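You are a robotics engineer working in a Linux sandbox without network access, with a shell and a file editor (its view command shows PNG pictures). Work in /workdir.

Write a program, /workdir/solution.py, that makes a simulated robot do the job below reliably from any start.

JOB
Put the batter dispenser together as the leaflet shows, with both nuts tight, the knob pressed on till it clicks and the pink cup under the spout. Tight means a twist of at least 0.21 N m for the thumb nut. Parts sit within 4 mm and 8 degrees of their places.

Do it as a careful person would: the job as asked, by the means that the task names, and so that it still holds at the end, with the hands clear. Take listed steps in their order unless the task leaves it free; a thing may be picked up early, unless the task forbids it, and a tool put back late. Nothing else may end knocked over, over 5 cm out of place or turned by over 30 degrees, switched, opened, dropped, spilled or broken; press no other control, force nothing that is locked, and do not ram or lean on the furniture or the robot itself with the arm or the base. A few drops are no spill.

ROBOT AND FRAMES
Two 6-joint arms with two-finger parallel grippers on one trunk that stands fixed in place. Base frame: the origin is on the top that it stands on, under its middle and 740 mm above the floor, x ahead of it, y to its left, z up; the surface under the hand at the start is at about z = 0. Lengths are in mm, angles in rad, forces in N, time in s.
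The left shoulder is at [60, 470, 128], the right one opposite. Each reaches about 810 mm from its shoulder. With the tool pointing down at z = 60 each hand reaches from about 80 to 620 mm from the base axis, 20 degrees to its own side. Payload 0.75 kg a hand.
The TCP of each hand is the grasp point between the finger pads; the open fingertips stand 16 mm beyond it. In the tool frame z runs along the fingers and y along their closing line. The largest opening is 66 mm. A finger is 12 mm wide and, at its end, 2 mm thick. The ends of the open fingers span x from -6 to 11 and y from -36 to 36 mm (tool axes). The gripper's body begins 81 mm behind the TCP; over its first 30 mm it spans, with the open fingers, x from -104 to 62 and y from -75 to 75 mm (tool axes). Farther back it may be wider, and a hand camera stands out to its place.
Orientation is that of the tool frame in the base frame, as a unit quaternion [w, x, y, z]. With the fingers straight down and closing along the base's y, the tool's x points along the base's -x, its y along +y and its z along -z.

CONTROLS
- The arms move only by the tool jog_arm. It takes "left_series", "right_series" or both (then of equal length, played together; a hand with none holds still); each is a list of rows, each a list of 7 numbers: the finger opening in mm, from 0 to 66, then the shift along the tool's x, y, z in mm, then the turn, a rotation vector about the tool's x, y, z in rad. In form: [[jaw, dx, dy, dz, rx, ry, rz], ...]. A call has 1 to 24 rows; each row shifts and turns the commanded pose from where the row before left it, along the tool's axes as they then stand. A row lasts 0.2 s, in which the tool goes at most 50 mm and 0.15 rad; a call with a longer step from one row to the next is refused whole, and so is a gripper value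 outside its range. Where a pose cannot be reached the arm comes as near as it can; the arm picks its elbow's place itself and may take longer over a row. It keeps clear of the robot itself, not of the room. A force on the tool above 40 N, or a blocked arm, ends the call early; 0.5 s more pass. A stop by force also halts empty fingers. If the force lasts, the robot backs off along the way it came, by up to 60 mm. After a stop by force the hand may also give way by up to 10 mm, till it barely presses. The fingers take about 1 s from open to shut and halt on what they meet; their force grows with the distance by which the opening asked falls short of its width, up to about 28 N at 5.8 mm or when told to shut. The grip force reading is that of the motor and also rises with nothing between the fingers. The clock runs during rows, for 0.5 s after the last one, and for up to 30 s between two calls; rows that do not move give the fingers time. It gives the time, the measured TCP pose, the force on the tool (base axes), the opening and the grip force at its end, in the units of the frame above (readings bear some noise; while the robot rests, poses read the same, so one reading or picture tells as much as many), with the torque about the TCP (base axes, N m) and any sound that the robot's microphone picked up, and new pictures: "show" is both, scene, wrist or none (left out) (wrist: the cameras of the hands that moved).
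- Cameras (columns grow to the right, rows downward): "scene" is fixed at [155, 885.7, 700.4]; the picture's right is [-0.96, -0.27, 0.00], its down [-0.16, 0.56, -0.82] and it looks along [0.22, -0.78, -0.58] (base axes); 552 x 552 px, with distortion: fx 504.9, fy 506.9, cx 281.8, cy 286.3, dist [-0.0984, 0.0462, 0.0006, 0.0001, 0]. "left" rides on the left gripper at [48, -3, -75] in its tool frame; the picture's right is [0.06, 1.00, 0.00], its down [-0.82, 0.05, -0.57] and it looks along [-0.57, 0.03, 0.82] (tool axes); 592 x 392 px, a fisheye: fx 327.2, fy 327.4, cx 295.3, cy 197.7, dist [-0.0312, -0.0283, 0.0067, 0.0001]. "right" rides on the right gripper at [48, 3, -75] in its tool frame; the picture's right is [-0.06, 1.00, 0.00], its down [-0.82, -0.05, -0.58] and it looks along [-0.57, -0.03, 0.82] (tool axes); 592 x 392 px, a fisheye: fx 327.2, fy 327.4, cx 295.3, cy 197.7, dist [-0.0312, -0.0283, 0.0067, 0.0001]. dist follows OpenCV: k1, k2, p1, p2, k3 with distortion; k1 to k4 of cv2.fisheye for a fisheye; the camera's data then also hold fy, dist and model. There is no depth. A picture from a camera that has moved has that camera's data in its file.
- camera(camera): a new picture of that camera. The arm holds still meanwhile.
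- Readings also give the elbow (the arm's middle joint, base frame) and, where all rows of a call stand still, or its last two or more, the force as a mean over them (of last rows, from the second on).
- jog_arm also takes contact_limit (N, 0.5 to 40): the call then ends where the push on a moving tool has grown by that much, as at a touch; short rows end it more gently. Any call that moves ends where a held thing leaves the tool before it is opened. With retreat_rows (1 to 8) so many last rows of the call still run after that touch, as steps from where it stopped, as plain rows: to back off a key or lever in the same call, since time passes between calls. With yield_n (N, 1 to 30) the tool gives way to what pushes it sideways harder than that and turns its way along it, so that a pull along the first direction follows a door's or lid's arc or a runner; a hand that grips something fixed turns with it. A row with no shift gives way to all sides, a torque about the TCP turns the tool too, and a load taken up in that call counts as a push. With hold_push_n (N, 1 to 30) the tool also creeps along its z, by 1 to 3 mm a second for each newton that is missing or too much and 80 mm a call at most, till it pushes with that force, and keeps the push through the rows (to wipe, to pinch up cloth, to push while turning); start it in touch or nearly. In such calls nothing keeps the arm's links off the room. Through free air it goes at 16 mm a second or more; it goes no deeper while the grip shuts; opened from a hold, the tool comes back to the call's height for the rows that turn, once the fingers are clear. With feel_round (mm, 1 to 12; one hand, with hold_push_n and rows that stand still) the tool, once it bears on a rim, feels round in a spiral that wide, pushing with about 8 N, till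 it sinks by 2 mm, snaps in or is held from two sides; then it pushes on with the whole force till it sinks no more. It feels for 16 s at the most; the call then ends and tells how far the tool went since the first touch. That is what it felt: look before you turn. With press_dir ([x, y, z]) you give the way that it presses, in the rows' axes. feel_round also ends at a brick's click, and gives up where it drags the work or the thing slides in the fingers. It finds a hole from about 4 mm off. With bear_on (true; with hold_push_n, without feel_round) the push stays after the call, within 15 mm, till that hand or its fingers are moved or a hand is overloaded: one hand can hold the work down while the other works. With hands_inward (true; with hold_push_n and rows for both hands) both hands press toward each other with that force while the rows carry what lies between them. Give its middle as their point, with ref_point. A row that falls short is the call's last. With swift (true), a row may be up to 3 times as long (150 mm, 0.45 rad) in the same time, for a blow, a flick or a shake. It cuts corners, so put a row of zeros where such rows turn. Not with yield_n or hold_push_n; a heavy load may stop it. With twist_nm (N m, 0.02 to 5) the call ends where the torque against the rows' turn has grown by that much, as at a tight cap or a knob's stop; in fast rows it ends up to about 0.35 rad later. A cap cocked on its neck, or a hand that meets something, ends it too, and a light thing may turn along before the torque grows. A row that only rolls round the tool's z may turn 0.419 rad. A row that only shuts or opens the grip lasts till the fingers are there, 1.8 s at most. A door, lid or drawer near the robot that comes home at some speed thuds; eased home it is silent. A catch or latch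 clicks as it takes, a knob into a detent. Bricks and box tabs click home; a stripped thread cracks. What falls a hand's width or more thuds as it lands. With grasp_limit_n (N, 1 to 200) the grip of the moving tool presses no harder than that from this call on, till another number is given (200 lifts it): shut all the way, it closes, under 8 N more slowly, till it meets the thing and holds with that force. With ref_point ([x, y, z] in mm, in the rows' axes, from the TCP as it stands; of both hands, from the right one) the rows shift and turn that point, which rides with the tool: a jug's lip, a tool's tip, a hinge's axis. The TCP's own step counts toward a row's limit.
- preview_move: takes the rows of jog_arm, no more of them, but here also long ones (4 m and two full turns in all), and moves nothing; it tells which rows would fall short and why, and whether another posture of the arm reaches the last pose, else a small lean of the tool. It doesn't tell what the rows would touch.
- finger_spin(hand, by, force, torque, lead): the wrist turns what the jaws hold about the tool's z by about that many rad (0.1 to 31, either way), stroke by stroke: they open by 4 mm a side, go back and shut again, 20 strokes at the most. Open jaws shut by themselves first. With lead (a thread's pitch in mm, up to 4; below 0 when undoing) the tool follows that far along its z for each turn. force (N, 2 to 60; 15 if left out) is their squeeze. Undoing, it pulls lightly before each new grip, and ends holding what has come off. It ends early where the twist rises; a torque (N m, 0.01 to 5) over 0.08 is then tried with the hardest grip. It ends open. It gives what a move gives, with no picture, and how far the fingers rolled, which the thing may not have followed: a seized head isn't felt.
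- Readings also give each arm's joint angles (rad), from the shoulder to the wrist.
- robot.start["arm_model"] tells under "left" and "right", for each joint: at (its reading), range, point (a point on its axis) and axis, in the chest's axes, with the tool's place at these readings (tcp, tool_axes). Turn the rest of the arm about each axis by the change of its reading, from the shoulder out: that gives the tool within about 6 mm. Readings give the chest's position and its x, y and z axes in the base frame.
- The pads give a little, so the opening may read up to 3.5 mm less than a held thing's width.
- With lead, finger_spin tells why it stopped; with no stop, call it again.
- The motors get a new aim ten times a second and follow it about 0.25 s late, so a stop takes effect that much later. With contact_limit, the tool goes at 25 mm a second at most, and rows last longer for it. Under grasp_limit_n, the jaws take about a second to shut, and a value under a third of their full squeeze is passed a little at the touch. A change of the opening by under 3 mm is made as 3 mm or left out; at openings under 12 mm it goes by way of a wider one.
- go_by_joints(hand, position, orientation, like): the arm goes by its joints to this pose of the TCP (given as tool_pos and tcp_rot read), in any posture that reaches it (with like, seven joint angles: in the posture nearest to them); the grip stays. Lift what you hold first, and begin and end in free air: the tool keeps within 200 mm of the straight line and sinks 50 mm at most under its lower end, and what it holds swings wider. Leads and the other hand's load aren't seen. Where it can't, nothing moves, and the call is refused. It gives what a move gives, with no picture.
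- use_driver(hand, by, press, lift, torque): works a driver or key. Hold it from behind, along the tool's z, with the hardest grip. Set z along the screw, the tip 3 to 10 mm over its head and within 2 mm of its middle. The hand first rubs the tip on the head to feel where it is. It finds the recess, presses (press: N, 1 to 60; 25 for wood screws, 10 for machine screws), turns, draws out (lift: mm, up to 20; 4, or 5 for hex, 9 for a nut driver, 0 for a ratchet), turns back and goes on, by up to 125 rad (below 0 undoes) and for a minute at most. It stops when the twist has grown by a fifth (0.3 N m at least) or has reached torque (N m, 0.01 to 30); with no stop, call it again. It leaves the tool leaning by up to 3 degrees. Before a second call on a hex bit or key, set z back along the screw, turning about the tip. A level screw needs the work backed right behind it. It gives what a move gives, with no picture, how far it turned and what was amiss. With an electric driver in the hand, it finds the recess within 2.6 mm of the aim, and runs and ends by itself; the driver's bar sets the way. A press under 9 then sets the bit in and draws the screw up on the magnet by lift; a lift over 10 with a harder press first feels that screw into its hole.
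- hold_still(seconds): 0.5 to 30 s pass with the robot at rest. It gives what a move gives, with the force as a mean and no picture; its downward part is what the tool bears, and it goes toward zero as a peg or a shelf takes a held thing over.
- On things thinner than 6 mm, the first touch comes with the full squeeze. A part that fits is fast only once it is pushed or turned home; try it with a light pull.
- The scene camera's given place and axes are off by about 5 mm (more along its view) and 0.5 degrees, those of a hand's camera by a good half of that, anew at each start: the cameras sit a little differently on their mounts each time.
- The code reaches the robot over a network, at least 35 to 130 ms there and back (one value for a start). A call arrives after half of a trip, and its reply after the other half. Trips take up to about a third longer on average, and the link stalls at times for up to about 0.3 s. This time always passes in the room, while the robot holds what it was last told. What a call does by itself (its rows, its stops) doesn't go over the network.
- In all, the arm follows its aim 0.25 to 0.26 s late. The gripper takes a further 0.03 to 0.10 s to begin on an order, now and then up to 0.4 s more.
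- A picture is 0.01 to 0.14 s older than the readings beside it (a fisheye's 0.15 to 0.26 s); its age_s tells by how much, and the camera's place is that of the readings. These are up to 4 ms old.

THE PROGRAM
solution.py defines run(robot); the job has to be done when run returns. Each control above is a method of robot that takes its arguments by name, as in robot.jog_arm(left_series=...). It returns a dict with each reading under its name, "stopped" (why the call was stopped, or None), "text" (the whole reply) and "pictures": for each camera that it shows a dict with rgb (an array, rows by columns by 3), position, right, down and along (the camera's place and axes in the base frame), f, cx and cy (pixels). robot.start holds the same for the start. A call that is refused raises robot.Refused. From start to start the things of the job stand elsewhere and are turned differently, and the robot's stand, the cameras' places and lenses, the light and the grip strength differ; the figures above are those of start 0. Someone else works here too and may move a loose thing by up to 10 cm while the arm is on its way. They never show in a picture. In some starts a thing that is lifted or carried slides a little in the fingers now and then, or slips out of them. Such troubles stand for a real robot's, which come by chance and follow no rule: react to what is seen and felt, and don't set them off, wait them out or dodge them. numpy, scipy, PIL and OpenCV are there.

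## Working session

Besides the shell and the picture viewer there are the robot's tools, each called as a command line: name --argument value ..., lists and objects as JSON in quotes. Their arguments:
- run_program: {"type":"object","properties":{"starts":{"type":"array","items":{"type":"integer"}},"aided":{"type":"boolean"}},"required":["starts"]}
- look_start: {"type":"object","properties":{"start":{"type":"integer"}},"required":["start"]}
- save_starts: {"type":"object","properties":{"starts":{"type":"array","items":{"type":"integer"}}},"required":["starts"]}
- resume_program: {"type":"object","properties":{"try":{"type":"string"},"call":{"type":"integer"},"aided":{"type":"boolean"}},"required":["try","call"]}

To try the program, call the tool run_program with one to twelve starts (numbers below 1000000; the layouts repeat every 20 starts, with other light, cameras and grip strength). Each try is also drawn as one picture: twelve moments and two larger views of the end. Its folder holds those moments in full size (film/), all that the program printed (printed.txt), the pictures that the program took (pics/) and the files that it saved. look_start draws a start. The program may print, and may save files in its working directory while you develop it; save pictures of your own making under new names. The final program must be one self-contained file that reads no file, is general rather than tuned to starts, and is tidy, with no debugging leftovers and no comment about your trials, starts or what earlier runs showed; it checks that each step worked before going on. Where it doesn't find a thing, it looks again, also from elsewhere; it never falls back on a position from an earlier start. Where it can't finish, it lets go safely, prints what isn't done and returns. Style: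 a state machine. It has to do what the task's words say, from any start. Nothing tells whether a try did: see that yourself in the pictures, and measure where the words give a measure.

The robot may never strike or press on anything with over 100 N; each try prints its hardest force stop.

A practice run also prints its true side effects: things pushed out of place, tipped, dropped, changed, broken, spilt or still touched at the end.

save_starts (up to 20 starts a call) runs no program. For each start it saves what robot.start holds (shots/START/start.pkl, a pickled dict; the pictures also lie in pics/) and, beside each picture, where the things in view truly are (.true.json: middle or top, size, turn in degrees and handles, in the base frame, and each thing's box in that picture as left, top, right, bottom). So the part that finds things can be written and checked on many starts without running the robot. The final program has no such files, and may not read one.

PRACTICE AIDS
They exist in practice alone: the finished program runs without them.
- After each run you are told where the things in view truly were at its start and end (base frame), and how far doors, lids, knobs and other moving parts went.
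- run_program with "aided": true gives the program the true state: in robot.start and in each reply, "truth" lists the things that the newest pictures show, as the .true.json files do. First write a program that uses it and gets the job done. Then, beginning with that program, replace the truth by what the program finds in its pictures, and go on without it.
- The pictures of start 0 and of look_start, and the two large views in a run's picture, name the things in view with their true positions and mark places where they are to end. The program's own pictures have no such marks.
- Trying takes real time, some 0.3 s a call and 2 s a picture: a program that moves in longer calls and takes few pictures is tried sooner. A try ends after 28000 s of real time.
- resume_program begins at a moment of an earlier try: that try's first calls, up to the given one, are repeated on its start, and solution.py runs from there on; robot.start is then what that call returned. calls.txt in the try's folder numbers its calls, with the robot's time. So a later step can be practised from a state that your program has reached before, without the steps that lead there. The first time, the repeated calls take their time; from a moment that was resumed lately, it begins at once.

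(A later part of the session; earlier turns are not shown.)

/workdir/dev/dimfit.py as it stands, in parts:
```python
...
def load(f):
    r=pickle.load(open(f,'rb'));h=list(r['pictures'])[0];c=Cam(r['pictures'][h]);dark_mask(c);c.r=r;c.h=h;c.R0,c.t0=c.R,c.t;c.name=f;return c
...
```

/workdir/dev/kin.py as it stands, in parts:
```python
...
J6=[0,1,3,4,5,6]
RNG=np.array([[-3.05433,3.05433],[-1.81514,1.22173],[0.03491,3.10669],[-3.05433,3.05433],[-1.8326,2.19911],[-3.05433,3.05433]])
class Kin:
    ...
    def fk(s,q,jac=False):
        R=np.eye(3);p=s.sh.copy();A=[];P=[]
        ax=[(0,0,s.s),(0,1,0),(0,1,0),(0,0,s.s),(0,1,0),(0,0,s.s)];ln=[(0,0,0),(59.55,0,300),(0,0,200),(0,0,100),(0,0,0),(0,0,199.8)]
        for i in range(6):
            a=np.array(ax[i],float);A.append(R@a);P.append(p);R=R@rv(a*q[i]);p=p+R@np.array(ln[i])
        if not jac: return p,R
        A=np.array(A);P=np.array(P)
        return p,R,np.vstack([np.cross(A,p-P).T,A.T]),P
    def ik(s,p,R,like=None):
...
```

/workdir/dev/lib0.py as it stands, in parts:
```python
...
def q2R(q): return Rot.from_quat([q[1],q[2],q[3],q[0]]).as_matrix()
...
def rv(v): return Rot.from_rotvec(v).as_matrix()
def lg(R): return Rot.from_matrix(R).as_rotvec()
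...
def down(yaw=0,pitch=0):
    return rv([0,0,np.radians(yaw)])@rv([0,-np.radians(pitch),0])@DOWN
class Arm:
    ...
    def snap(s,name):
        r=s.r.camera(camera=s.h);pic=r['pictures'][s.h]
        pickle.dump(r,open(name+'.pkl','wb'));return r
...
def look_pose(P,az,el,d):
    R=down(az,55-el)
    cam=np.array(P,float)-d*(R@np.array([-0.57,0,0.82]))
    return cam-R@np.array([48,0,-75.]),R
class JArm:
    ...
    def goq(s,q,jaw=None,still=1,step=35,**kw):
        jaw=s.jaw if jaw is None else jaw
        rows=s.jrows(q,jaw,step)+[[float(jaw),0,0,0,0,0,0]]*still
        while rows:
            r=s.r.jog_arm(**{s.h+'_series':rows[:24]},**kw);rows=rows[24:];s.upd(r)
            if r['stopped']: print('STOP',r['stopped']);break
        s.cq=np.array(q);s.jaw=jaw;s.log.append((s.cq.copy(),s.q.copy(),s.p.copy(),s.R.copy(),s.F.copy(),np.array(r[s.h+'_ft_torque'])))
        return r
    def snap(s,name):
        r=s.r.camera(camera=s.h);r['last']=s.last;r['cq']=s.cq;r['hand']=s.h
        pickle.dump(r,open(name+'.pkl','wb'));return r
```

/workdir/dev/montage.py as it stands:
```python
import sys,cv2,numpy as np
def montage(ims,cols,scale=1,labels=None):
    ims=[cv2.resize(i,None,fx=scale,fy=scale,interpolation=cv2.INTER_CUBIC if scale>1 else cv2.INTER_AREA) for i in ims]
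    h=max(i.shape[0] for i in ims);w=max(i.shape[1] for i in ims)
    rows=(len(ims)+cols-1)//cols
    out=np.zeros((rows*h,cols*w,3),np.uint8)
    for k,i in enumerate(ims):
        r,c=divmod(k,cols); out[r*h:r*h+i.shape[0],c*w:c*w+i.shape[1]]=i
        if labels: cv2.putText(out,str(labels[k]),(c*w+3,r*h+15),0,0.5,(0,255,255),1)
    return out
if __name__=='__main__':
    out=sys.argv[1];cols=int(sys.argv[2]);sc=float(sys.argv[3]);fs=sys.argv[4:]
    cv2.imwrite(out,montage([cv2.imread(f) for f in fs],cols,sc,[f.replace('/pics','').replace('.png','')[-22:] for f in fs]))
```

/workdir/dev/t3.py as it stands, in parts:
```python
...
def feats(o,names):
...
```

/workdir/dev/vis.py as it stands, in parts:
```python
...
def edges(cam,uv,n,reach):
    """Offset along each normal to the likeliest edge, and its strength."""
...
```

run_program --starts '[14]' --aided true

```text
start 14: the program ran to its end; ended at 343 s after 175 calls; force stops 0; side effects: none; picture: runs/005_start14/film.png
truly, at the start (base frame, mm): dispenser stand middle [281.0, -22.0, 103.0], turned -90.0 degrees; small pink cup middle [408.0, -90.0, 27.0], turned -168.0 degrees; funnel yoke middle [301.0, 263.0, 28.0], turned 0.0 degrees; batter funnel middle [450.0, -338.0, 80.0], turned -39.0 degrees; valve rod middle [416.0, -207.0, 105.0], turned -90.0 degrees; valve spring middle [411.0, 16.0, 26.0], turned 103.0 degrees; funnel lid middle [229.0, -250.0, 27.0], turned 28.0 degrees; thumb nut middle [119.0, 159.0, 9.0], turned 144.0 degrees; thumb nut middle [396.0, 153.0, 21.0], turned 5.0 degrees; valve knob middle [349.0, 146.0, 25.0], turned -170.0 degrees; dispenser board middle [316.0, -22.0, 20.0], turned -90.0 degrees; dispenser leaflet middle [594.0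, 285.0, 133.0], turned -89.0 degrees
truly, at the end (base frame, mm): dispenser stand middle [281.0, -22.0, 103.0], turned -90.0 degrees; small pink cup middle [408.0, -90.0, 27.0], turned -168.0 degrees; funnel yoke middle [301.0, 263.0, 28.0], turned 0.0 degrees; batter funnel middle [450.0, -338.0, 80.0], turned -39.0 degrees; valve rod middle [416.0, -207.0, 105.0], turned -90.0 degrees; valve spring middle [411.0, 16.0, 26.0], turned 103.0 degrees; funnel lid middle [229.0, -250.0, 27.0], turned 28.0 degrees; thumb nut middle [119.0, 159.0, 9.0], turned 144.0 degrees; thumb nut middle [396.0, 153.0, 21.0], turned 5.0 degrees; valve knob middle [349.0, 146.0, 25.0], turned -170.0 degrees; dispenser board middle [316.0, -22.0, 20.0], turned -90.0 degrees; dispenser leaflet middle [594.0, 285.0, 133.0], turned -89.0 degrees; steamer cloth middle [423.0, -585.0, 27.0], its own corners [[345.0, -532.0, 3.0], [312.0, -637.0, 2.0], [456.0, -656.0, 0.0], [450.0, -447.0, 47.0]], 25% lying open; purple puto pack middle [96.0, -735.0, 23.0], turned 3.0 degrees
0.8  11.4 -23.2 -20.4 -23.  -24.  -24.  -22.9 -21.5   4.7] moved [  1.5   1.2  -1.    1.3   7.    0.9  -0.4 -10.8  -0.4  -0.6  -1.5  -2.6  -2.9  -1.3]
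2 lead [ 2.7  4.8  6.9  6.   6.   8.3  0.2  3.3  3.2  0.9 -0.6 -1.  -1.2  7.1] moved [ 15.7   2.9   0.9   2.4   1.5  -0.8 -26.9 -11.1  -2.9   0.8   0.   -1.1  -1.3  16.6]
3 lead [ 6.3  9.3 12.3  3.8  5.3  5.8 -1.9  1.6 -1.4 -0.2  0.8 -0.7 -2.2  6.8] moved [ 2.   0.   0.  10.  -0.   1.  -4.3 -6.5  0.  -2.7 -2.5  0.  -0.   0. ]
4 lead [ -4.3  -1.   -3.9  -1.5   0.3   2.3  -9.3 -10.7  -7.8  -9.1 -10.5 -12.1  -4.9   4.7] moved [ 0.5 -0.3  5.9 -0.8 -0.4 -0.5 -0.4 -1.7 -5.8 -0.2 -0.2  0.1 -8.6 -0.6]
5 lead [ 3.6  2.4  3.7  5.   6.6  8.1 -3.5 -0.6 -3.6 -5.  -5.6 -7.7 -6.5  2.2] moved [-0.7  4.2  1.8  0.2 -0.1 -0.  -0.4 -5.9  0.1 -0.1 -1.   0.6 -2.7  0.3]
lead all [-1.5 -0.3  3.3  3.3 -5.4  2.2] read-ik [-0.4 -0.2  1.8 -0.2 -1.1 -1.8]
pose [ 1.1  0.1  1.3 -0.   1.   0. ]
0 lead [-2.5 -3.3 -5.5 -5.4 -4.8 -3.2 -4.  -4.1 -2.8 -3.6 -3.6 -4.4 -4.8 -1.8] moved [  4.1   3.8   5.2   1.3   0.9  -0.1 -11.2  -2.9  -4.3  -0.7  -1.5  -0.7  -1.    6. ]
1 lead [  8.4  11.9  15.   15.7  17.   16.5 -17.4 -21.1 -20.3 -21.4 -21.4 -22.1 -22.2   3.6] moved [-0.6  1.5 -0.1  0.8  0.1  2.  -1.1 -4.3 -3.9 -0.4 -1.4 -0.8 -1.4 -0.8]
2 lead [ 6.7  5.2  7.   4.1  5.9  4.2 -7.  -3.  -2.9 -0.3  0.1  2.7  4.   5.7] moved [ 15.5   6.4   1.2   4.5  -0.3   3.2 -23.8 -12.   -3.1  -4.2  -1.9  -4.1  -2.8  23.3]
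3 lead [ 2.6  7.1  7.3  9.6  8.7 10.2  6.3  3.2  1.6  0.1 -1.5  6.1  4.8  8.6] moved [ 0.1 -1.5  2.8 -0.8  2.4  0.  -8.1  0.1 -1.4 -0.   0.1 -9.  -0.2  5.1]
4 lead [-11.3  -9.8  -9.5 -11.2 -10.1  -8.9 -14.6 -17.5 -19.3 -20.9 -18.9 -20.9 -23.6 -12.8] moved [-1.5  1.4  2.7  3.2  0.4  0.4 -6.3 -0.2 -1.2  0.1 -3.4  0.5  1.2 -1.8]
5 lead [ -5.1  -2.   -1.2  -5.8  -4.4  -2.9  -6.8  -9.8  -5.7  -7.2  -8.5 -10.3  -9.2  -1.1] moved [-2.  -0.1  2.2  6.1  0.1 -0.  -8.1  0.  -7.1  0.  -0.1  0.3 -2.6  0.9]
lead all [ -5.5   0.5   6.7   4.9 -21.2  -1.1] read-ik [ 0.   0.4  2.2  0.1 -1.8 -1.5]
334.7 None [333.1 144.7 244.7] [ -4.3 -36.5  -0.5   5.5   9.2  -3. ] time_s: 334.7
left_tool_pos: [333.1, 144.7, 244.7]
left_tcp_rot: [0.068, 0.422, 0.904, -0.029]
left_wrist_force: [4.3, -4.5, 1.5]
left_ft_torque: [-0.12, -0.11, 0.01]
left_opening: 66.0
left_grip_forc
[332.5 145.7 244.5] [ -3.3 -36.5  -2.5   2.5   4.2  -3. ]
[ 0.9 -0.3  2.4 -0.  -0.8  0. ]
[333.5 146.  287.4] [  3.5 -28.3   1.5   9.7  -6.   -7.8]
[214.4 206.4  83.1] [  0.5 -21.3  -3.5   9.7   0.   -5.8]
```

```bash
cd /workdir
cat > solution.py <<'E'
import sys;sys.path.insert(0,'/workdir/dev')
from lib0 import *
from kin import RNG
def run(robot):
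    L=JArm(robot,'left');R=JArm(robot,'right');rng=np.random.default_rng(1)
    def go(A,p,Rm,jaw=None,still=1):
        q=A.K.ik(p,Rm,A.cq)
        if q is None or q[2]<0.3 or (q<RNG[:,0]).any() or (q>RNG[:,1]).any(): print('skip',p,q);return False
        A.goq(q,jaw,still);return True
    def line(A,p,Rm):
        n=int(np.linalg.norm(p-A.K.fk(A.cq)[0])/90)+1;a,B=A.K.fk(A.cq)
        for k in range(1,n+1): go(A,a+(p-a)*k/n,B@rv(lg(B.T@Rm)*k/n),still=0 if k<n else 2)
    def view(A,name,P,az,el,d,up=260):
        p,Rm=look_pose(P,az,el,d)
        if A.K.ik(p,Rm) is None: print('no',name);return
        if up:
            a,B=A.K.fk(A.cq);line(A,np.array([a[0],a[1],max(up,a[2])]),B);line(A,np.array([p[0],p[1],max(up,p[2])]),Rm)
        line(A,p,Rm);A.snap(name)
    c=np.array([281,-22,95.])
    go(L,[L.p[0],L.p[1],280],down(-50,20));go(R,[R.p[0],R.p[1],280],down(50,20))
    go(R,[200,-400,300],down(20,10))
    for k,(az,el,d) in enumerate([(-60,50,300),(-20,40,280),(-110,40,280),(-80,70,280),(-50,25,330),(-130,60,300),(-40,65,250)]): view(L,'lc%d'%k,c,az,el,d,0)
    go(L,[250,250,290],down(-50,0))
    for k,(az,el,d) in enumerate([(60,50,300),(20,45,280),(110,40,280),(80,70,280),(50,28,330),(130,60,300),(40,65,250)]): view(R,'rc%d'%k,c,az,el,d,0)
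    go(R,*look_pose([280,100,330],70,5,330))
    for k,yaw in enumerate((-20,-65,-110,-155,25,70)):
        go(L,[280,100,250],down(yaw,0),66 if k<5 else 10,3);R.snap('g%d'%k)
    go(L,[280,100,250],down(-20,0),66,4)
    go(R,*look_pose([280,100,275],70,15,170));R.snap('g6')
    go(L,[280,100,250],down(-110,0),66,2);R.snap('g7')
    go(R,*look_pose([280,100,330],70,5,330))
    go(L,[330,230,200],down(-20,-10))
    for jaw in(66,50,35,20,8,0):
        L.goq(L.cq,jaw,6);L.snap('f%d'%jaw);print(jaw,L.open,L.last['left_grip_force'])
    L.goq(L.cq,66,6)
    view(R,'rod0',[416,-207,80],30,30,200)
    view(R,'rod1',[416,-207,130],45,15,190,0)
    view(R,'rod2',[416,-207,190],30,35,140,0)
    view(R,'rod3',[416,-207,190],30,60,140,0)
    view(R,'fun0',[450,-338,130],10,75,200,0)
    view(R,'fun1',[450,-338,110],10,45,220,0)
    view(R,'fun2',[450,-338,85],-15,17,230,0)
    view(R,'lid0',[229,-250,27],20,70,170)
    view(R,'lid1',[229,-250,27],20,35,170,0)
    view(R,'cup0',[408,-90,27],75,70,140)
    view(R,'cup1',[408,-90,27],75,45,135,0)
    a,B=R.K.fk(R.cq);line(R,np.array([a[0],a[1],260]),B);go(R,[200,-400,300],down(20,10))
    view(L,'yoke0',[301,263,28],-90,70,200)
    view(L,'yoke1',[301,263,28],-30,45,200,0)
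    view(L,'yoke2',[396,263,28],-60,55,130,0)
    view(L,'knob0',[349,146,25],-45,70,130)
    view(L,'knob1',[349,146,25],-45,30,135,0)
    view(L,'nut0',[396,153,21],-70,70,130)
    view(L,'nut1',[396,153,21],-70,33,135,0)
    view(L,'nut2',[119,159,9],-90,25,140)
    view(L,'spr0',[411,16,26],-75,60,135)
    view(L,'spr1',[411,16,26],-85,40,135,0)
E
```

```text
(no output)
```

run_program --starts '[14]' --aided true

```text
start 14: the program ran to its end; ended at 222 s after 177 calls; force stops 0; side effects: none; picture: runs/006_start14/film.png
truly, at the start (base frame, mm): dispenser stand middle [281.0, -22.0, 103.0], turned -90.0 degrees; small pink cup middle [408.0, -90.0, 27.0], turned -168.0 degrees; funnel yoke middle [301.0, 263.0, 28.0], turned 0.0 degrees; batter funnel middle [450.0, -338.0, 80.0], turned -39.0 degrees; valve rod middle [416.0, -207.0, 105.0], turned -90.0 degrees; valve spring middle [411.0, 16.0, 26.0], turned 103.0 degrees; funnel lid middle [229.0, -250.0, 27.0], turned 28.0 degrees; thumb nut middle [119.0, 159.0, 9.0], turned 144.0 degrees; thumb nut middle [396.0, 153.0, 21.0], turned 5.0 degrees; valve knob middle [349.0, 146.0, 25.0], turned -170.0 degrees; dispenser board middle [316.0, -22.0, 20.0], turned -90.0 degrees; dispenser leaflet middle [594.0, 285.0, 133.0], turned -89.0 degrees
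truly, at the end (base frame, mm): dispenser stand middle [281.0, -22.0, 103.0], turned -90.0 degrees; small pink cup middle [408.0, -90.0, 27.0], turned -168.0 degrees; funnel yoke middle [300.0, 264.0, 28.0], turned 0.0 degrees; batter funnel middle [450.0, -338.0, 80.0], turned -39.0 degrees; valve rod middle [416.0, -207.0, 105.0], turned -90.0 degrees; valve spring middle [411.0, 16.0, 26.0], turned 103.0 degrees; funnel lid middle [229.0, -250.0, 27.0], turned 28.0 degrees; thumb nut middle [119.0, 159.0, 9.0], turned 144.0 degrees; thumb nut middle [396.0, 153.0, 21.0], turned 5.0 degrees; valve knob middle [349.0, 158.0, 25.0], turned 179.0 degrees; dispenser board middle [316.0, -22.0, 20.0], turned -90.0 degrees; dispenser leaflet middle [594.0, 285.0, 133.0], turned -89.0 degrees; steamer cloth middle [423.0, -585.0, 27.0], its own corners [[345.0, -532.0, 3.0], [312.0, -637.0, 2.0], [456.0, -656.0, 0.0], [450.0, -447.0, 47.0]], 25% lying open; purple puto pack middle [96.0, -735.0, 23.0], turned 3.0 degrees
no lc3
no lc5
skip [269.2 -88.8 273.2] [ 1.1  0.5  0.6 -0.1  2.2 -0.3]
66 66.0 0.1
50 50.0 0.1
35 35.0 0.0
20 20.0 0.1
8 8.0 0.1
0 0.0 26.0
skip [ 402.7 -109.7  260. ] None
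skip [404.3  40.9 260. ] None
```

```bash
cd /workdir; python3 - <<'E'
import cv2,sys,pickle,glob,os,numpy as np
sys.path.insert(0,'dev')
from montage import montage
d=sorted(glob.glob('runs/006*'))[0]
L=['g0','g2','g3','g4','g6','g7','f35','f8','f0']
ims=[(255*(list(pickle.load(open(f'{d}/{f}.pkl','rb'))['pictures'].values())[0]['rgb'][::-1,::-1,::-1]/255.)**0.55).astype(np.uint8) for f in L]
cv2.imwrite('view/a.png',montage(ims,3,1,L))
E
```

```text
(no output)
```

View /workdir/view/a.png

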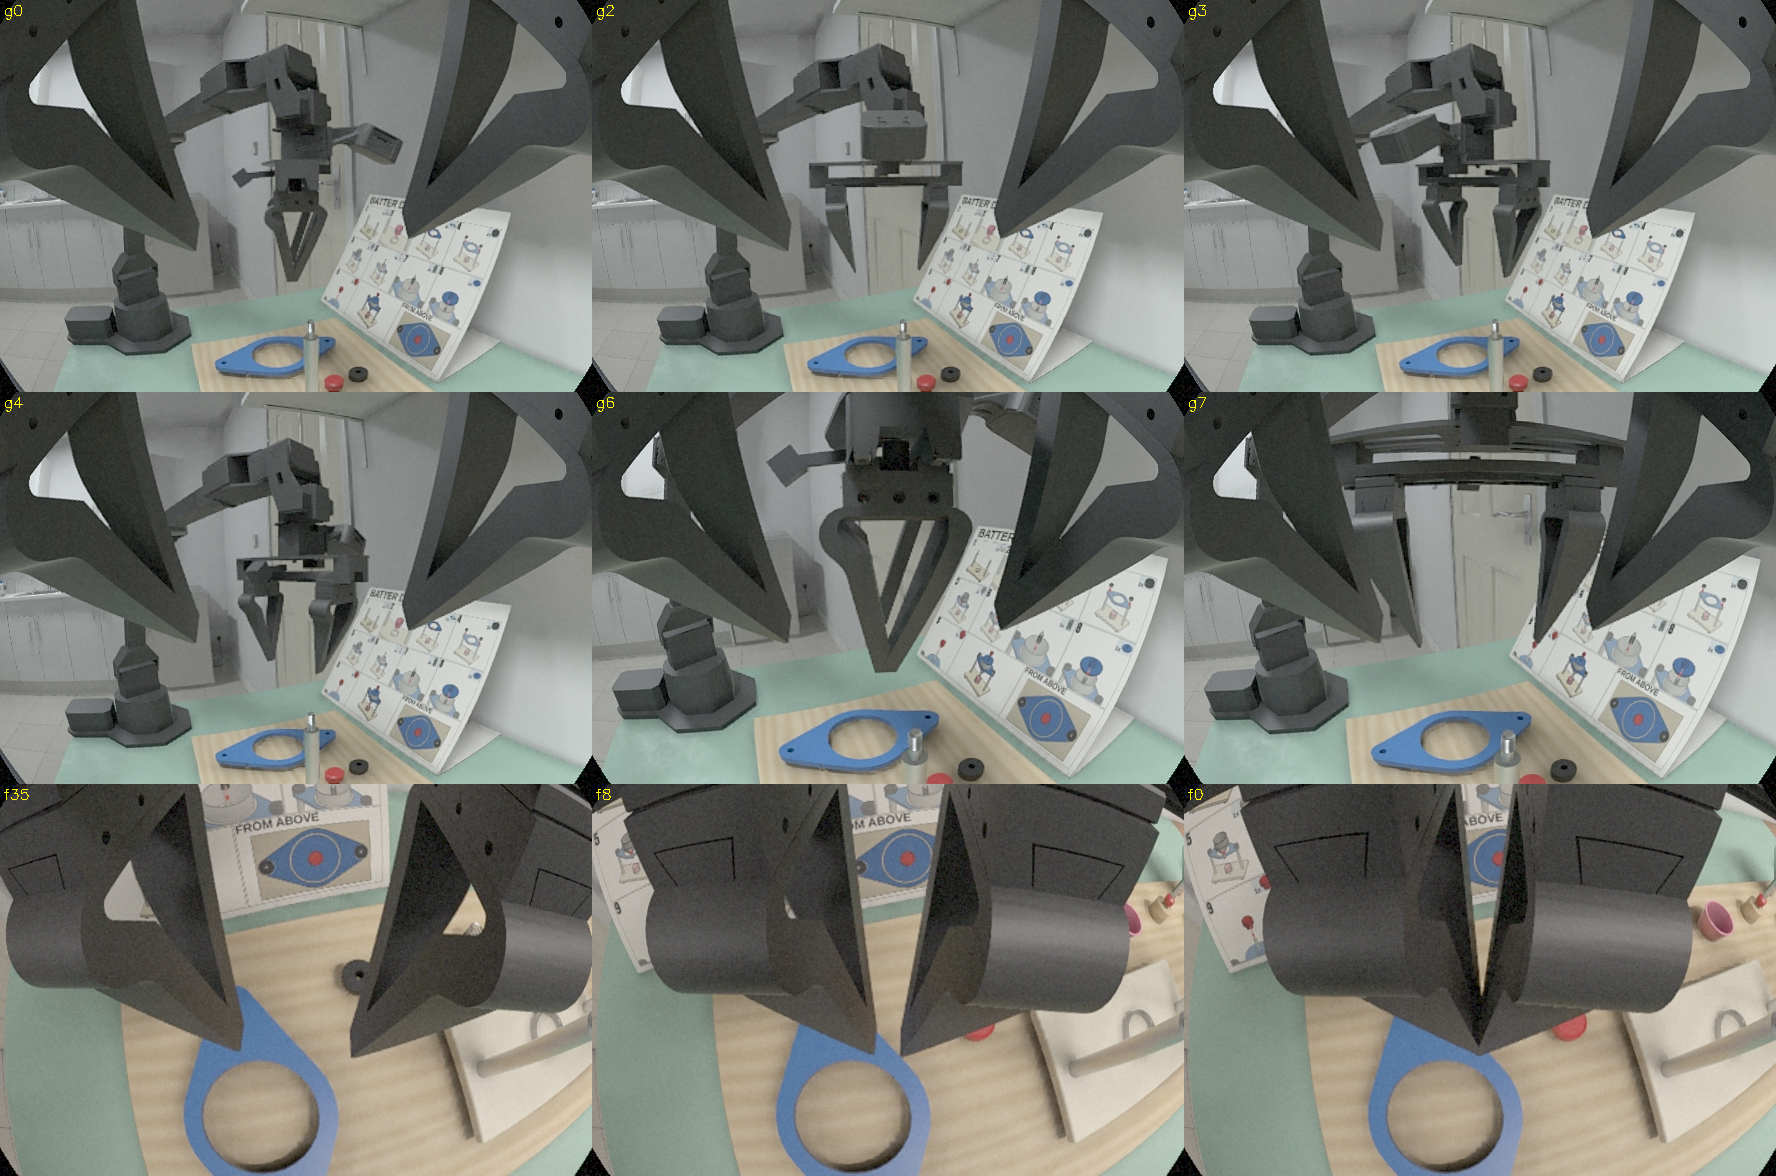

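```bash
cd /workdir; mkdir -p src
cat > src/10_geometry.py <<'E'
"""Puts the batter dispenser together: cup, yoke, nuts, funnel, rod, spring, lid, knob.

All parts are found and followed by fitting their outlines to the pictures. The same
fit calibrates both arms, so poses below are true poses: 4 x 4 matrices, in mm.
"""
import itertools

import cv2
import numpy as np
from scipy.spatial import ConvexHull
from scipy.spatial.transform import Rotation

X, Y, Z = np.eye(3)
DEG = np.pi / 180


# ------------------------------------------------------------------------- geometry

def norm(v):
    return np.linalg.norm(v, axis=-1)


def unit(v):
    v = np.asarray(v, float)
    return v / (norm(v)[..., None] + 1e-12)


def skew(v):
    return np.array([[0, -v[2], v[1]], [v[2], 0, -v[0]], [-v[1], v[0], 0]])


def turn(vector):
    angle = norm(vector)
    k = skew(unit(vector))
    return np.eye(3) + np.sin(angle) * k + (1 - np.cos(angle)) * k @ k


def turn_of(rotation):
    return Rotation.from_matrix(rotation).as_rotvec()


def angle_between(a, b):
    return np.arctan2(norm(np.cross(a, b)), np.dot(a, b))


def swing(a, b):
    """The shortest rotation that takes direction a to direction b."""
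    axis = np.cross(a, b)
    if norm(axis) < 1e-9:
        axis = np.cross(a, [0.3, 0.8, 0.52])
    return turn(unit(axis) * angle_between(a, b))


def pose(position=(0, 0, 0), rotation=np.eye(3)):
    out = np.eye(4)
    out[:3, :3], out[:3, 3] = rotation, position
    return out


def inverse(p):
    return pose(-p[:3, 3] @ p[:3, :3], p[:3, :3].T)


def place(p, points):
    """Points of the frame p, in its parent frame."""
    return np.asarray(points, float) @ p[:3, :3].T + p[:3, 3]


def local(p, points):
    """Points of the parent frame, in the frame p."""
    return (np.asarray(points, float) - p[:3, 3]) @ p[:3, :3]


def shifted(p, by):
    return pose(p[:3, 3] + by, p[:3, :3])


def turned(p, rotation, about):
    return pose(about + rotation @ (p[:3, 3] - about), rotation @ p[:3, :3])


def nudged(p, step):
    """The pose after a shift and a turn, both given in its own axes."""
    return p @ pose(step[:3], turn(step[3:]))


def twists(p):
    """Maps a small nudge of the pose p to a motion about the origin of its parent frame."""
    out = np.zeros((6, 6))
    out[:3, :3] = out[3:, 3:] = p[:3, :3]
    out[:3, 3:] = skew(p[:3, 3]) @ p[:3, :3]
    return out


def blend(a, b, share):
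    return nudged(a, share * np.r_[local(a, b[:3, 3]), turn_of(a[:3, :3].T @ b[:3, :3])])


def facing(yaw, pitch=0.0):
    """Tool axes: fingers down, then raised by pitch toward the heading yaw."""
    return turn(Z * yaw) @ turn(-Y * pitch) @ np.diag([-1.0, 1.0, -1.0])


def wrap(angle):
    return (angle + np.pi) % (2 * np.pi) - np.pi


E
cat > src/20_shapes.py <<'E'
# --------------------------------------------------------------------------- shapes
# A solid gives its outline as seen from an eye (points and tangents), tells which
# points it hides from that eye, and gives points on its skin for collision checks.

def arc(centre, radius, step, start=0.0, end=2 * np.pi):
    count = max(int(radius * (end - start) / step), int(1 + 1.5 * (end - start)))
    angle = start + (np.arange(count) + 0.5) * (end - start) / count
    out = np.c_[np.cos(angle), np.sin(angle), 0 * angle]
    return np.array(centre) + radius * out, np.c_[-out[:, 1], out[:, 0], 0 * angle], out


def line(a, b, step):
    a, b = np.array(a, float), np.array(b, float)
    count = int(norm(b - a) / step + 0.7)
    share = (np.arange(count) + 0.5) / max(count, 1)
    return a + share[:, None] * (b - a), np.tile(unit(b - a), (count, 1))


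def joined(pieces):
    pieces = [(np.zeros((0, 3)), np.zeros((0, 3)))] + [piece[:2] for piece in pieces]
    return tuple(np.vstack(column) for column in zip(*pieces))


class Lathe:
    """Solid of revolution; the profile (radius, height) has the material on its left."""

    def __init__(self, profile, at=(0, 0, 0), soft=(), opaque=True):
        self.profile, self.at = np.array(profile, float), np.array(at, float)
        self.soft, self.opaque = soft, opaque
        along = unit(np.diff(self.profile, axis=0))
        self.normals = np.c_[along[:, 1], -along[:, 0]]

    def outline(self, eye, step):
        eye, pieces = eye - self.at, []
        for i, (radius, height) in enumerate(self.profile[:-1]):
            before, after = self.normals[i - 1], self.normals[i]
            if radius > 0:
                points, tangents, out = arc((0, 0, height), radius, step)
                sight = unit(eye - points)
                a, b = [(sight * out).sum(1) * n[0] + sight[:, 2] * n[1] for n in (before, after)]
                convex = before[0] * after[1] > before[1] * after[0]
                crease = (np.minimum(a, b) > 0.05) & (before @ after < 0.8) & (i not in self.soft)
                keep = crease | (convex & (np.minimum(a, b) <= 0.05) & (np.maximum(a, b) > 0))
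                pieces.append((points[keep], tangents[keep]))
            if after[0] > 0.05:
                cosine = (radius - after[1] / after[0] * (eye[2] - height)) / (norm(eye[:2]) + 1e-9)
                for side in (-1, 1) if abs(cosine) < 1 else ():
                    angle = np.arctan2(eye[1], eye[0]) + side * np.arccos(cosine)
                    ends = [(r * np.cos(angle), r * np.sin(angle), h) for r, h in self.profile[i:i + 2]]
                    pieces.append(line(*ends, step))
        points, tangents = joined(pieces)
        return points + self.at, tangents

    def hides(self, points, eye):
        hit = np.zeros(len(points), bool)
        if not self.opaque:
            return hit
        way, far, points = unit(eye - points), norm(eye - points)[:, None], points - self.at
        first, span = self.profile[:-1] - 0.08 * self.normals, np.diff(self.profile, axis=0)
        nr, nz = self.normals.T
        k, m = (first * self.normals).sum(1) - nz * points[:, 2:], -nz * way[:, 2:]
        a = nr ** 2 * (way[:, :2] ** 2).sum(1)[:, None] - m * m + 1e-12
        b = nr ** 2 * (points[:, :2] * way[:, :2]).sum(1)[:, None] - k * m
        c = nr ** 2 * (points[:, :2] ** 2).sum(1)[:, None] - k * k
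        for sign in (-1, 1):
            t = (-b + sign * np.sqrt(np.maximum(b * b - a * c, 0))) / a
            r = np.hypot(points[:, :1] + t * way[:, :1], points[:, 1:2] + t * way[:, 1:2]) - first[:, 0]
            h = points[:, 2:] + t * way[:, 2:] - first[:, 1]
            share = (r * span[:, 0] + h * span[:, 1]) / (span ** 2).sum(1)
            hit |= ((t > 0.4) & (t < far) & (share >= 0) & (share <= 1) & (abs(r * nr + h * nz) < 0.05)).any(1)
        return hit

    def skin(self, step):
        rings = [a + (b - a) * share for a, b in zip(self.profile, self.profile[1:])
                 for share in np.arange(0, 1, 1 / np.ceil(norm(b - a) / step))]
        return np.vstack([arc((0, 0, height), radius, step)[0] for radius, height in rings]) + self.at


class Slab:
    """Box with rounded edges."""

    def __init__(self, half, at, radius=0.1):
        self.half, self.at, self.radius = np.array(half, float), np.array(at, float), radius

    def outline(self, eye, step):
        pieces, core = [], self.half - self.radius
        for i, signs in itertools.product(range(3), ([0, 1, 1], [0, -1, 1], [0, 1, -1], [0, -1, -1])):
            axis, signs = np.eye(3)[i], np.roll(signs, i)
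            middle = self.at + core * signs
            sight = (eye - middle) * (1 - axis)
            for side in (-1, 1):
                out = unit(unit(sight) * self.radius / norm(sight) + side * np.cross(axis, unit(sight)))
                if (out * signs >= 0).all():
                    edge = middle + self.radius * out
                    pieces.append(line(edge - axis * core[i], edge + axis * core[i], 1.5 * step))
        return joined(pieces)

    def hides(self, points, eye):
        way, half = eye - points + 1e-9, self.half - 0.35 * self.radius - 0.1
        a, b = (self.at - half - points) / way, (self.at + half - points) / way
        return np.maximum(np.minimum(a, b).max(1), 0) < np.minimum(np.maximum(a, b).min(1), 1)

    def skin(self, step):
        axes = [np.linspace(-h, h, int(2 * h / step) + 2) for h in self.half]
        grid = np.stack(np.meshgrid(*axes), -1).reshape(-1, 3)
        return grid[(abs(grid) > self.half - 1e-6).any(1)] + self.at


class Lozenge:
    """Flat plate stretched round a big circle and two small ones, each with a hole."""

    def __init__(self, big, small, span, hole, eyelet, thickness):
        self.big, self.small, self.span, self.hole, self.eyelet = big, small, span, hole, eyelet
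        self.thickness, self.flank = thickness, np.arccos((big - small) / span)

    def rims(self, step):
        a, pieces = self.flank, []
        out = np.array([np.cos(a), np.sin(a), 0])
        for side in (-1, 1):
            for mirror in ([side, 1, 1], [side, -1, 1]):
                points, tangents = line(self.big * out * mirror, (self.small * out + self.span * X) * mirror, step)
                pieces.append((points, tangents, np.tile(out * mirror, (len(points), 1))))
            half = np.pi * (side < 0)
            pieces.append(arc((side * self.span, 0, 0), self.small, step, half - a, half + a))
            pieces.append(arc((0, 0, 0), self.big, step, half + a, half + np.pi - a))
        for x, radius in ((0, self.hole), (self.span, self.eyelet), (-self.span, self.eyelet)):
            points, tangents, out = arc((x, 0, 0), radius, step)
            pieces.append((points, tangents, -out))
        return [np.vstack(column) for column in zip(*pieces)]

    def outline(self, eye, step):
        points, tangents, out = self.rims(step)
        wall = ((eye - points) * out).sum(1) > 0
        faces = ((self.thickness, wall | (eye[2] > self.thickness)), (0, wall | (eye[2] < 0)))
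        return joined([(points[keep] + height * Z, tangents[keep]) for height, keep in faces])

    def covers(self, x, y):
        x, y = abs(x), abs(y)
        share = np.clip((x - y / np.tan(self.flank)) / self.span, 0, 1)
        within = np.hypot(x - share * self.span, y) < self.big + (self.small - self.big) * share - 0.2
        return within & (np.hypot(x, y) > self.hole + 0.2) & (np.hypot(x - self.span, y) > self.eyelet + 0.2)

    def hides(self, points, eye):
        way = eye - points + 1e-9
        t = (np.linspace(0.05, self.thickness - 0.05, 3) - points[:, 2:]) / way[:, 2:]
        return (self.covers(points[:, :1] + t * way[:, :1], points[:, 1:2] + t * way[:, 1:2]) & (t > 0) & (t < 1)).any(1)

    def skin(self, step):
        grid = Slab((self.span + self.small, self.big, 0.1), (0, 0, 0)).skin(2 * step)
        flat = np.vstack([self.rims(step)[0], grid[self.covers(grid[:, 0], grid[:, 1]) & (grid[:, 2] > 0)]])
        return np.vstack([flat, flat + self.thickness * Z])


class Hull:
    """Convex solid round some corners."""

    def __init__(self, corners):
        hull = ConvexHull(np.array(corners, float))
        self.corners = hull.points[hull.vertices]
        self.planes = np.unique(hull.equations.round(4), axis=0)
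        self.middle = (self.corners.min(0) + self.corners.max(0)) / 2
        self.reach = norm(self.corners - self.middle).max()

    @classmethod
    def box(cls, xs, ys, zs):
        return cls(list(itertools.product(xs, ys, zs)))

    def gap(self, points):
        return (points @ self.planes[:, :3].T + self.planes[:, 3]).max(-1)

    def hides(self, points, eye, margin=0.0):
        a = points @ self.planes[:, :3].T + self.planes[:, 3] - margin
        b = self.planes[:, :3] @ eye + self.planes[:, 3] - margin
        t = a / (a - b + 1e-9)
        return np.where(a > b, t, 0).max(1).clip(0) < np.where(a > b, 1, t).min(1).clip(None, 1)

    def skin(self, step):
        return np.vstack([self.corners] + [line(a, b, step)[0] for a, b in itertools.combinations(self.corners, 2)])


E
cat > src/40_arm.py <<'E'
# ----------------------------------------------------------------------------- arms

UPPER_ARM, FOREARM, TOOL = np.array([59.55, 0, 300.0]), 300.0, 199.8
JOINT_RANGE = np.array([[-3.05, 3.05], [-1.81, 1.22], [0.04, 3.10], [-3.05, 3.05], [-1.83, 2.19], [-3.05, 3.05]])


class Arm:
    """Kinematics of one arm, with the corrections learnt for its joints, base and camera."""

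    SPREAD = np.r_[[0.012, 0.012, 0.015, 0.03, 0.025, 0.025], [3.0] * 3, [0.008] * 3, [3.0] * 3, [0.006] * 3]

    def __init__(self, side):
        self.side = side
        self.nominal_base = self.base = pose((60, 470 * side, 127.7))
        self.offsets, self.mount = np.zeros(6), np.eye(4)

    def absorb(self, step):
        self.offsets = self.offsets + step[:6]
        self.base, self.mount = nudged(self.base, step[6:12]), nudged(self.mount, step[12:])

    def links(self, joints, true=True):
        """Frames at the six joints and at the TCP, for one posture or a stack of them."""
        joints = np.asarray(joints, float) + (self.offsets if true else 0)
        frame, frames = self.base if true else self.nominal_base, []
        steps = (0 * Z, 0 * Z, UPPER_ARM, FOREARM * Z, 0 * Z, 0 * Z)
        for i, step in enumerate(steps):
            roll = i in (0, 3, 5)
            angle = joints[..., i] * (-self.side if roll else 1)
            a, b = (0, 1) if roll else (2, 0)
            link = np.tile(pose(step), angle.shape + (1, 1))
            link[..., a, a] = link[..., b, b] = np.cos(angle)
            link[..., b, a], link[..., a, b] = np.sin(angle), -np.sin(angle)
            frame = frame @ link
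            frames.append(frame)
        return frames + [frame @ pose(TOOL * Z)]

    def tool(self, joints, true=True):
        return self.links(joints, true)[6]

    def jacobian(self, joints, true=True):
        """Motion of the tool about the origin for each joint."""
        frames = self.links(joints, true)
        axes = [-self.side * frames[i][:3, 2] if i in (0, 3, 5) else frames[i][:3, 1] for i in range(6)]
        return np.array([np.r_[np.cross(frame[:3, 3], axis), axis] for frame, axis in zip(frames, axes)]).T

    def sensitivity(self, joints, camera):
        """Motion of the tool, or of its camera, for each correction."""
        lens = twists(self.tool(joints) @ self.mount) if camera else np.zeros((6, 6))
        return np.hstack([self.jacobian(joints), twists(self.base), lens])

    def postures(self, tool, true=True, margin=0.03):
        """The postures, elbow up, that put the tool there."""
        tool = inverse(self.base if true else self.nominal_base) @ tool
        wrist = tool[:3, 3] - TOOL * tool[:3, 2]
        upper, crank = norm(UPPER_ARM), np.arctan2(UPPER_ARM[0], UPPER_ARM[2])
        cosine = (wrist @ wrist - upper ** 2 - FOREARM ** 2) / (2 * upper * FOREARM)
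        if abs(cosine) > 1:
            return []
        heading, bend = np.arctan2(wrist[1], wrist[0]), np.arccos(cosine)
        lean = np.arctan2(norm(wrist[:2]), wrist[2]) - np.arctan2(FOREARM * np.sin(bend), upper + FOREARM * cosine)
        rest = (turn(Z * heading) @ turn(Y * (lean + bend))).T @ tool[:3, :3]
        roll, spin = np.arctan2(rest[1, 2], rest[0, 2]), np.arctan2(rest[2, 1], -rest[2, 0])
        pitch, sense, out = np.arccos(np.clip(rest[2, 2], -1, 1)), -self.side, []
        for flip in (0, 1):
            joints = np.array([sense * heading, lean - crank, bend + crank, sense * roll + flip * np.pi,
                               pitch * (1 - 2 * flip), sense * spin + flip * np.pi])
            joints = wrap(joints - (self.offsets if true else 0))
            if (joints > JOINT_RANGE[:, 0] + margin).all() and (joints < JOINT_RANGE[:, 1] - margin).all():
                out.append(joints)
        return out

    def posture_near(self, tool, like, true=True, margin=0.03):
        return min(self.postures(tool, true, margin), key=lambda joints: abs(joints - like).sum(), default=None)

    def best_posture(self, angles, position, rotation, precision):
        """Merges the joint readings with the finer reading of the tool's pose."""
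        tool = self.tool(angles, False)
        slope = self.jacobian(angles, False)
        slope[:3] -= skew(tool[:3, 3]) @ slope[3:]
        weight = np.r_[[1 / 0.1] * 3, [1 / precision] * 3]
        miss = np.r_[position - tool[:3, 3], turn_of(rotation @ tool[:3, :3].T)] * weight
        slope = slope * weight[:, None]
        return angles + np.linalg.solve(slope.T @ slope + np.eye(6) / 0.0006 ** 2, slope.T @ miss)


E
python3 - <<'E'
import sys,pickle,glob
sys.path.insert(0,'dev')
from lib0 import *
np.set_printoptions(precision=4,suppress=True)
for run in('004_start14','004_start54'):
 for h in('left','right'):
  M=[];dq=[];dp=[]
  for f in sorted(glob.glob(f'runs/{run}/{h}[0-9]*.pkl')):
    r=pickle.load(open(f,'rb'));l=r['last'];p=r['pictures'][h];R=q2R(l[h+'_tcp_rot']);t=np.array(l[h+'_tool_pos']);q=np.array(l[h+'_joint angles'])[J6]
    a,B=Kin(h).fk(q)
    M.append(np.r_[B.T@(p['position']-a),B.T@p['right'],B.T@p['along']]);dp.append(np.r_[a-t,1000*lg(B@R.T)])
  M=np.array(M);print(h,M.mean(0),M.std(0));print('   fk-read',np.mean(dp,0),np.std(dp,0))
E
```

```text
left [ 47.9648  -2.9798 -75.4533   0.0606   0.9982  -0.0004  -0.5754   0.0352   0.8171] [0.2199 0.261  0.3633 0.0009 0.0001 0.0009 0.0006 0.0008 0.0004]
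   fk-read [-0.0486  0.0217 -0.4152  0.783  -0.0823 -0.9315] [0.2957 0.2566 0.3367 1.2646 1.4687 1.084 ]
right [ 47.8166   2.5611 -75.5616  -0.0608   0.9981   0.0006  -0.5736  -0.0354   0.8184] [0.2787 0.2657 0.3221 0.0008 0.0001 0.0007 0.0006 0.0008 0.0005]
   fk-read [ 0.0064 -0.0347 -0.4397 -0.6014 -0.4328  0.9947] [0.2634 0.2492 0.2185 1.0159 0.8666 0.9728]
left [ 47.6342  -2.9311 -75.7218   0.0604   0.9982  -0.0007  -0.5751   0.0354   0.8173] [0.2488 0.265  0.2958 0.0008 0.0001 0.0009 0.0008 0.0009 0.0005]
   fk-read [ 0.0526  0.132  -0.3978  0.8543  0.0759 -0.5152] [0.2591 0.2347 0.3092 1.2063 1.0569 1.0263]
right [ 48.0819   2.8338 -75.5745  -0.0602   0.9982   0.0004  -0.5743  -0.035    0.8179] [0.239  0.4251 0.3124 0.0007 0.0001 0.0011 0.0006 0.001  0.0004]
   fk-read [ 0.023  -0.1552 -0.4228 -0.6597 -0.2412  0.4309] [0.1888 0.2129 0.3325 1.3358 1.1429 1.0689]
```

```bash
cd /workdir/dev; cat >> t3.py <<'E'
print('----')
for run in('start14','start54'):
  for h in('left','right'):
    V=[o for o in O if run in o['name'] and o['h']==h]
    def alt(o,src):
        if src=='cam': return o['R0'],o['t0']
        a,B=Kin(h).fk(o['q'][J6]) if src=='q' else (np.array(o['p']),q2R(o['quat']))
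        return B@V[0]['MR'],a+B@V[0]['Mt']
    a,B=Kin(h).fk(V[0]['q'][J6]);V[0]['MR']=B.T@V[0]['R0'];V[0]['Mt']=B.T@(V[0]['t0']-a)
    for src in('cam','q','pose'):
        H=0;g=0;E=[]
        for o in V:
            R0,t0=alt(o,src)
            F,S=feats(o,['off','cam','base','flex']);e=np.r_[o['t']-t0,lg(o['R']@R0.T)];W=np.linalg.inv(o['cov']+np.diag([0.3**2]*3+[0.001**2]*3));H=H+F.T@W@F;g=g+F.T@W@e;E.append((F,e,W))
        x=np.linalg.solve(H+np.diag(S**-2.),g);r=np.array([e-F@x for F,e,W in E]);chi=np.mean([(e-F@x)@W@(e-F@x) for F,e,W in E])
        print(run,h,src,'chi %.2f'%chi,r.std(0)*[1,1,1,57,57,57])
    d=np.array([np.r_[q2R(o['quat']).T@(o['t0']-o['p']),1000*lg(q2R(o['quat']).T@o['R0'])] for o in V]);print('  cam in read pose',d.mean(0),d.std(0))
E
python3 t3.py | sed -n '/----/,$p'
```

```text
----
start14 left cam chi 1.50 [0.26 0.3  0.4  0.04 0.05 0.04]
start14 left q chi 3.35 [0.35 0.32 0.53 0.06 0.07 0.07]
start14 left pose chi 2.18 [0.25 0.33 0.42 0.05 0.06 0.06]
  cam in read pose [  47.99   -2.94  -75.1  -490.79 -461.93 1459.81] [0.18 0.19 0.15 1.06 1.19 0.84]
start14 right cam chi 1.98 [0.66 0.33 0.43 0.05 0.13 0.05]
start14 right q chi 3.42 [0.76 0.39 0.44 0.07 0.13 0.07]
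start14 right pose chi 2.59 [0.68 0.35 0.43 0.07 0.14 0.07]
  cam in read pose [  47.86    2.57  -75.15 -467.69 -497.79 1574.37] [0.25 0.18 0.19 0.88 1.21 0.89]
start54 left cam chi 1.50 [0.26 0.26 0.34 0.05 0.06 0.06]
start54 left q chi 3.47 [0.37 0.3  0.42 0.07 0.07 0.07]
start54 left pose chi 2.16 [0.31 0.27 0.34 0.06 0.08 0.07]
  cam in read pose [  47.68   -2.88  -75.4  -490.81 -461.37 1459.57] [0.17 0.2  0.1  0.87 0.98 0.78]
start54 right cam chi 2.44 [0.49 0.28 0.55 0.08 0.08 0.07]
start54 right q chi 4.09 [0.55 0.36 0.64 0.09 0.09 0.09]
start54 right pose chi 2.70 [0.44 0.26 0.55 0.09 0.08 0.08]
  cam in read pose [  48.17    2.84  -75.2  -468.07 -498.27 1574.16] [0.23 0.45 0.19 0.95 0.94 0.82]
```

```bash
cd /workdir; python3 - <<'E'
import sys,pickle,glob
sys.path.insert(0,'dev')
from lib0 import *
np.set_printoptions(precision=3,suppress=True)
for h in('left','right'):
  A=[];b=[];A2=[];b2=[];M=[]
  for f in sorted(glob.glob(f'runs/00[46]*/*.pkl')):
    r=pickle.load(open(f,'rb'))
    if r['hand']!=h: continue
    l=r['last'];p=r['pictures'][h];t=np.array(l[h+'_tool_pos']);q=np.array(l[h+'_joint angles'])[J6]
    a,B,J,P=Kin(h).fk(q,True)
    A.append(np.c_[np.eye(3),B[:,2]]);b.append(t-a);A2.append(np.c_[[0,0,1],B]);b2.append(p['position']-a)
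    M.append(lg(B.T@np.array([p['right'],p['down'],p['along']]).T))
  for A_,b_ in((A,b),(A2,b2)):
    A_=np.vstack(A_);b_=np.concatenate(b_);x=np.linalg.lstsq(A_,b_,rcond=None)[0];print(h,x,(A_@x-b_).std())
  from kin import rv
  print(np.mean(M,0).round(5).tolist(),rv(np.mean(M,0)).T.round(4).tolist())
print([pickle.load(open(f'shots/{s}/start.pkl','rb'))['chest position'] for s in range(8)])
E
```

```text
left [ 0.003 -0.054  0.569  0.163] 0.2760970608877275
left [  0.678  47.909  -2.947 -74.875] 0.2949462808189028
[-0.49172, -0.4624, 1.45881] [[0.0604, 0.9982, -0.0003], [-0.8157, 0.0492, -0.5763], [-0.5753, 0.0351, 0.8172]]
right [-0.049  0.092  0.549  0.116] 0.27495386959447754
right [  0.063  47.834   2.676 -75.536] 0.3689423858354277
[-0.46881, -0.49875, 1.57478] [[-0.0604, 0.9982, 0.0005], [-0.8164, -0.0491, -0.5753], [-0.5743, -0.0351, 0.8179]]
[[-0.1, 0.1, 127.7], [0.1, 0.0, 128.0], [0.1, 0.1, 128.1], [-0.1, -0.0, 128.0], [0.0, -0.2, 127.9], [-0.1, -0.0, 127.8], [-0.1, 0.1, 128.0], [0.0, 0.2, 128.0]]
```

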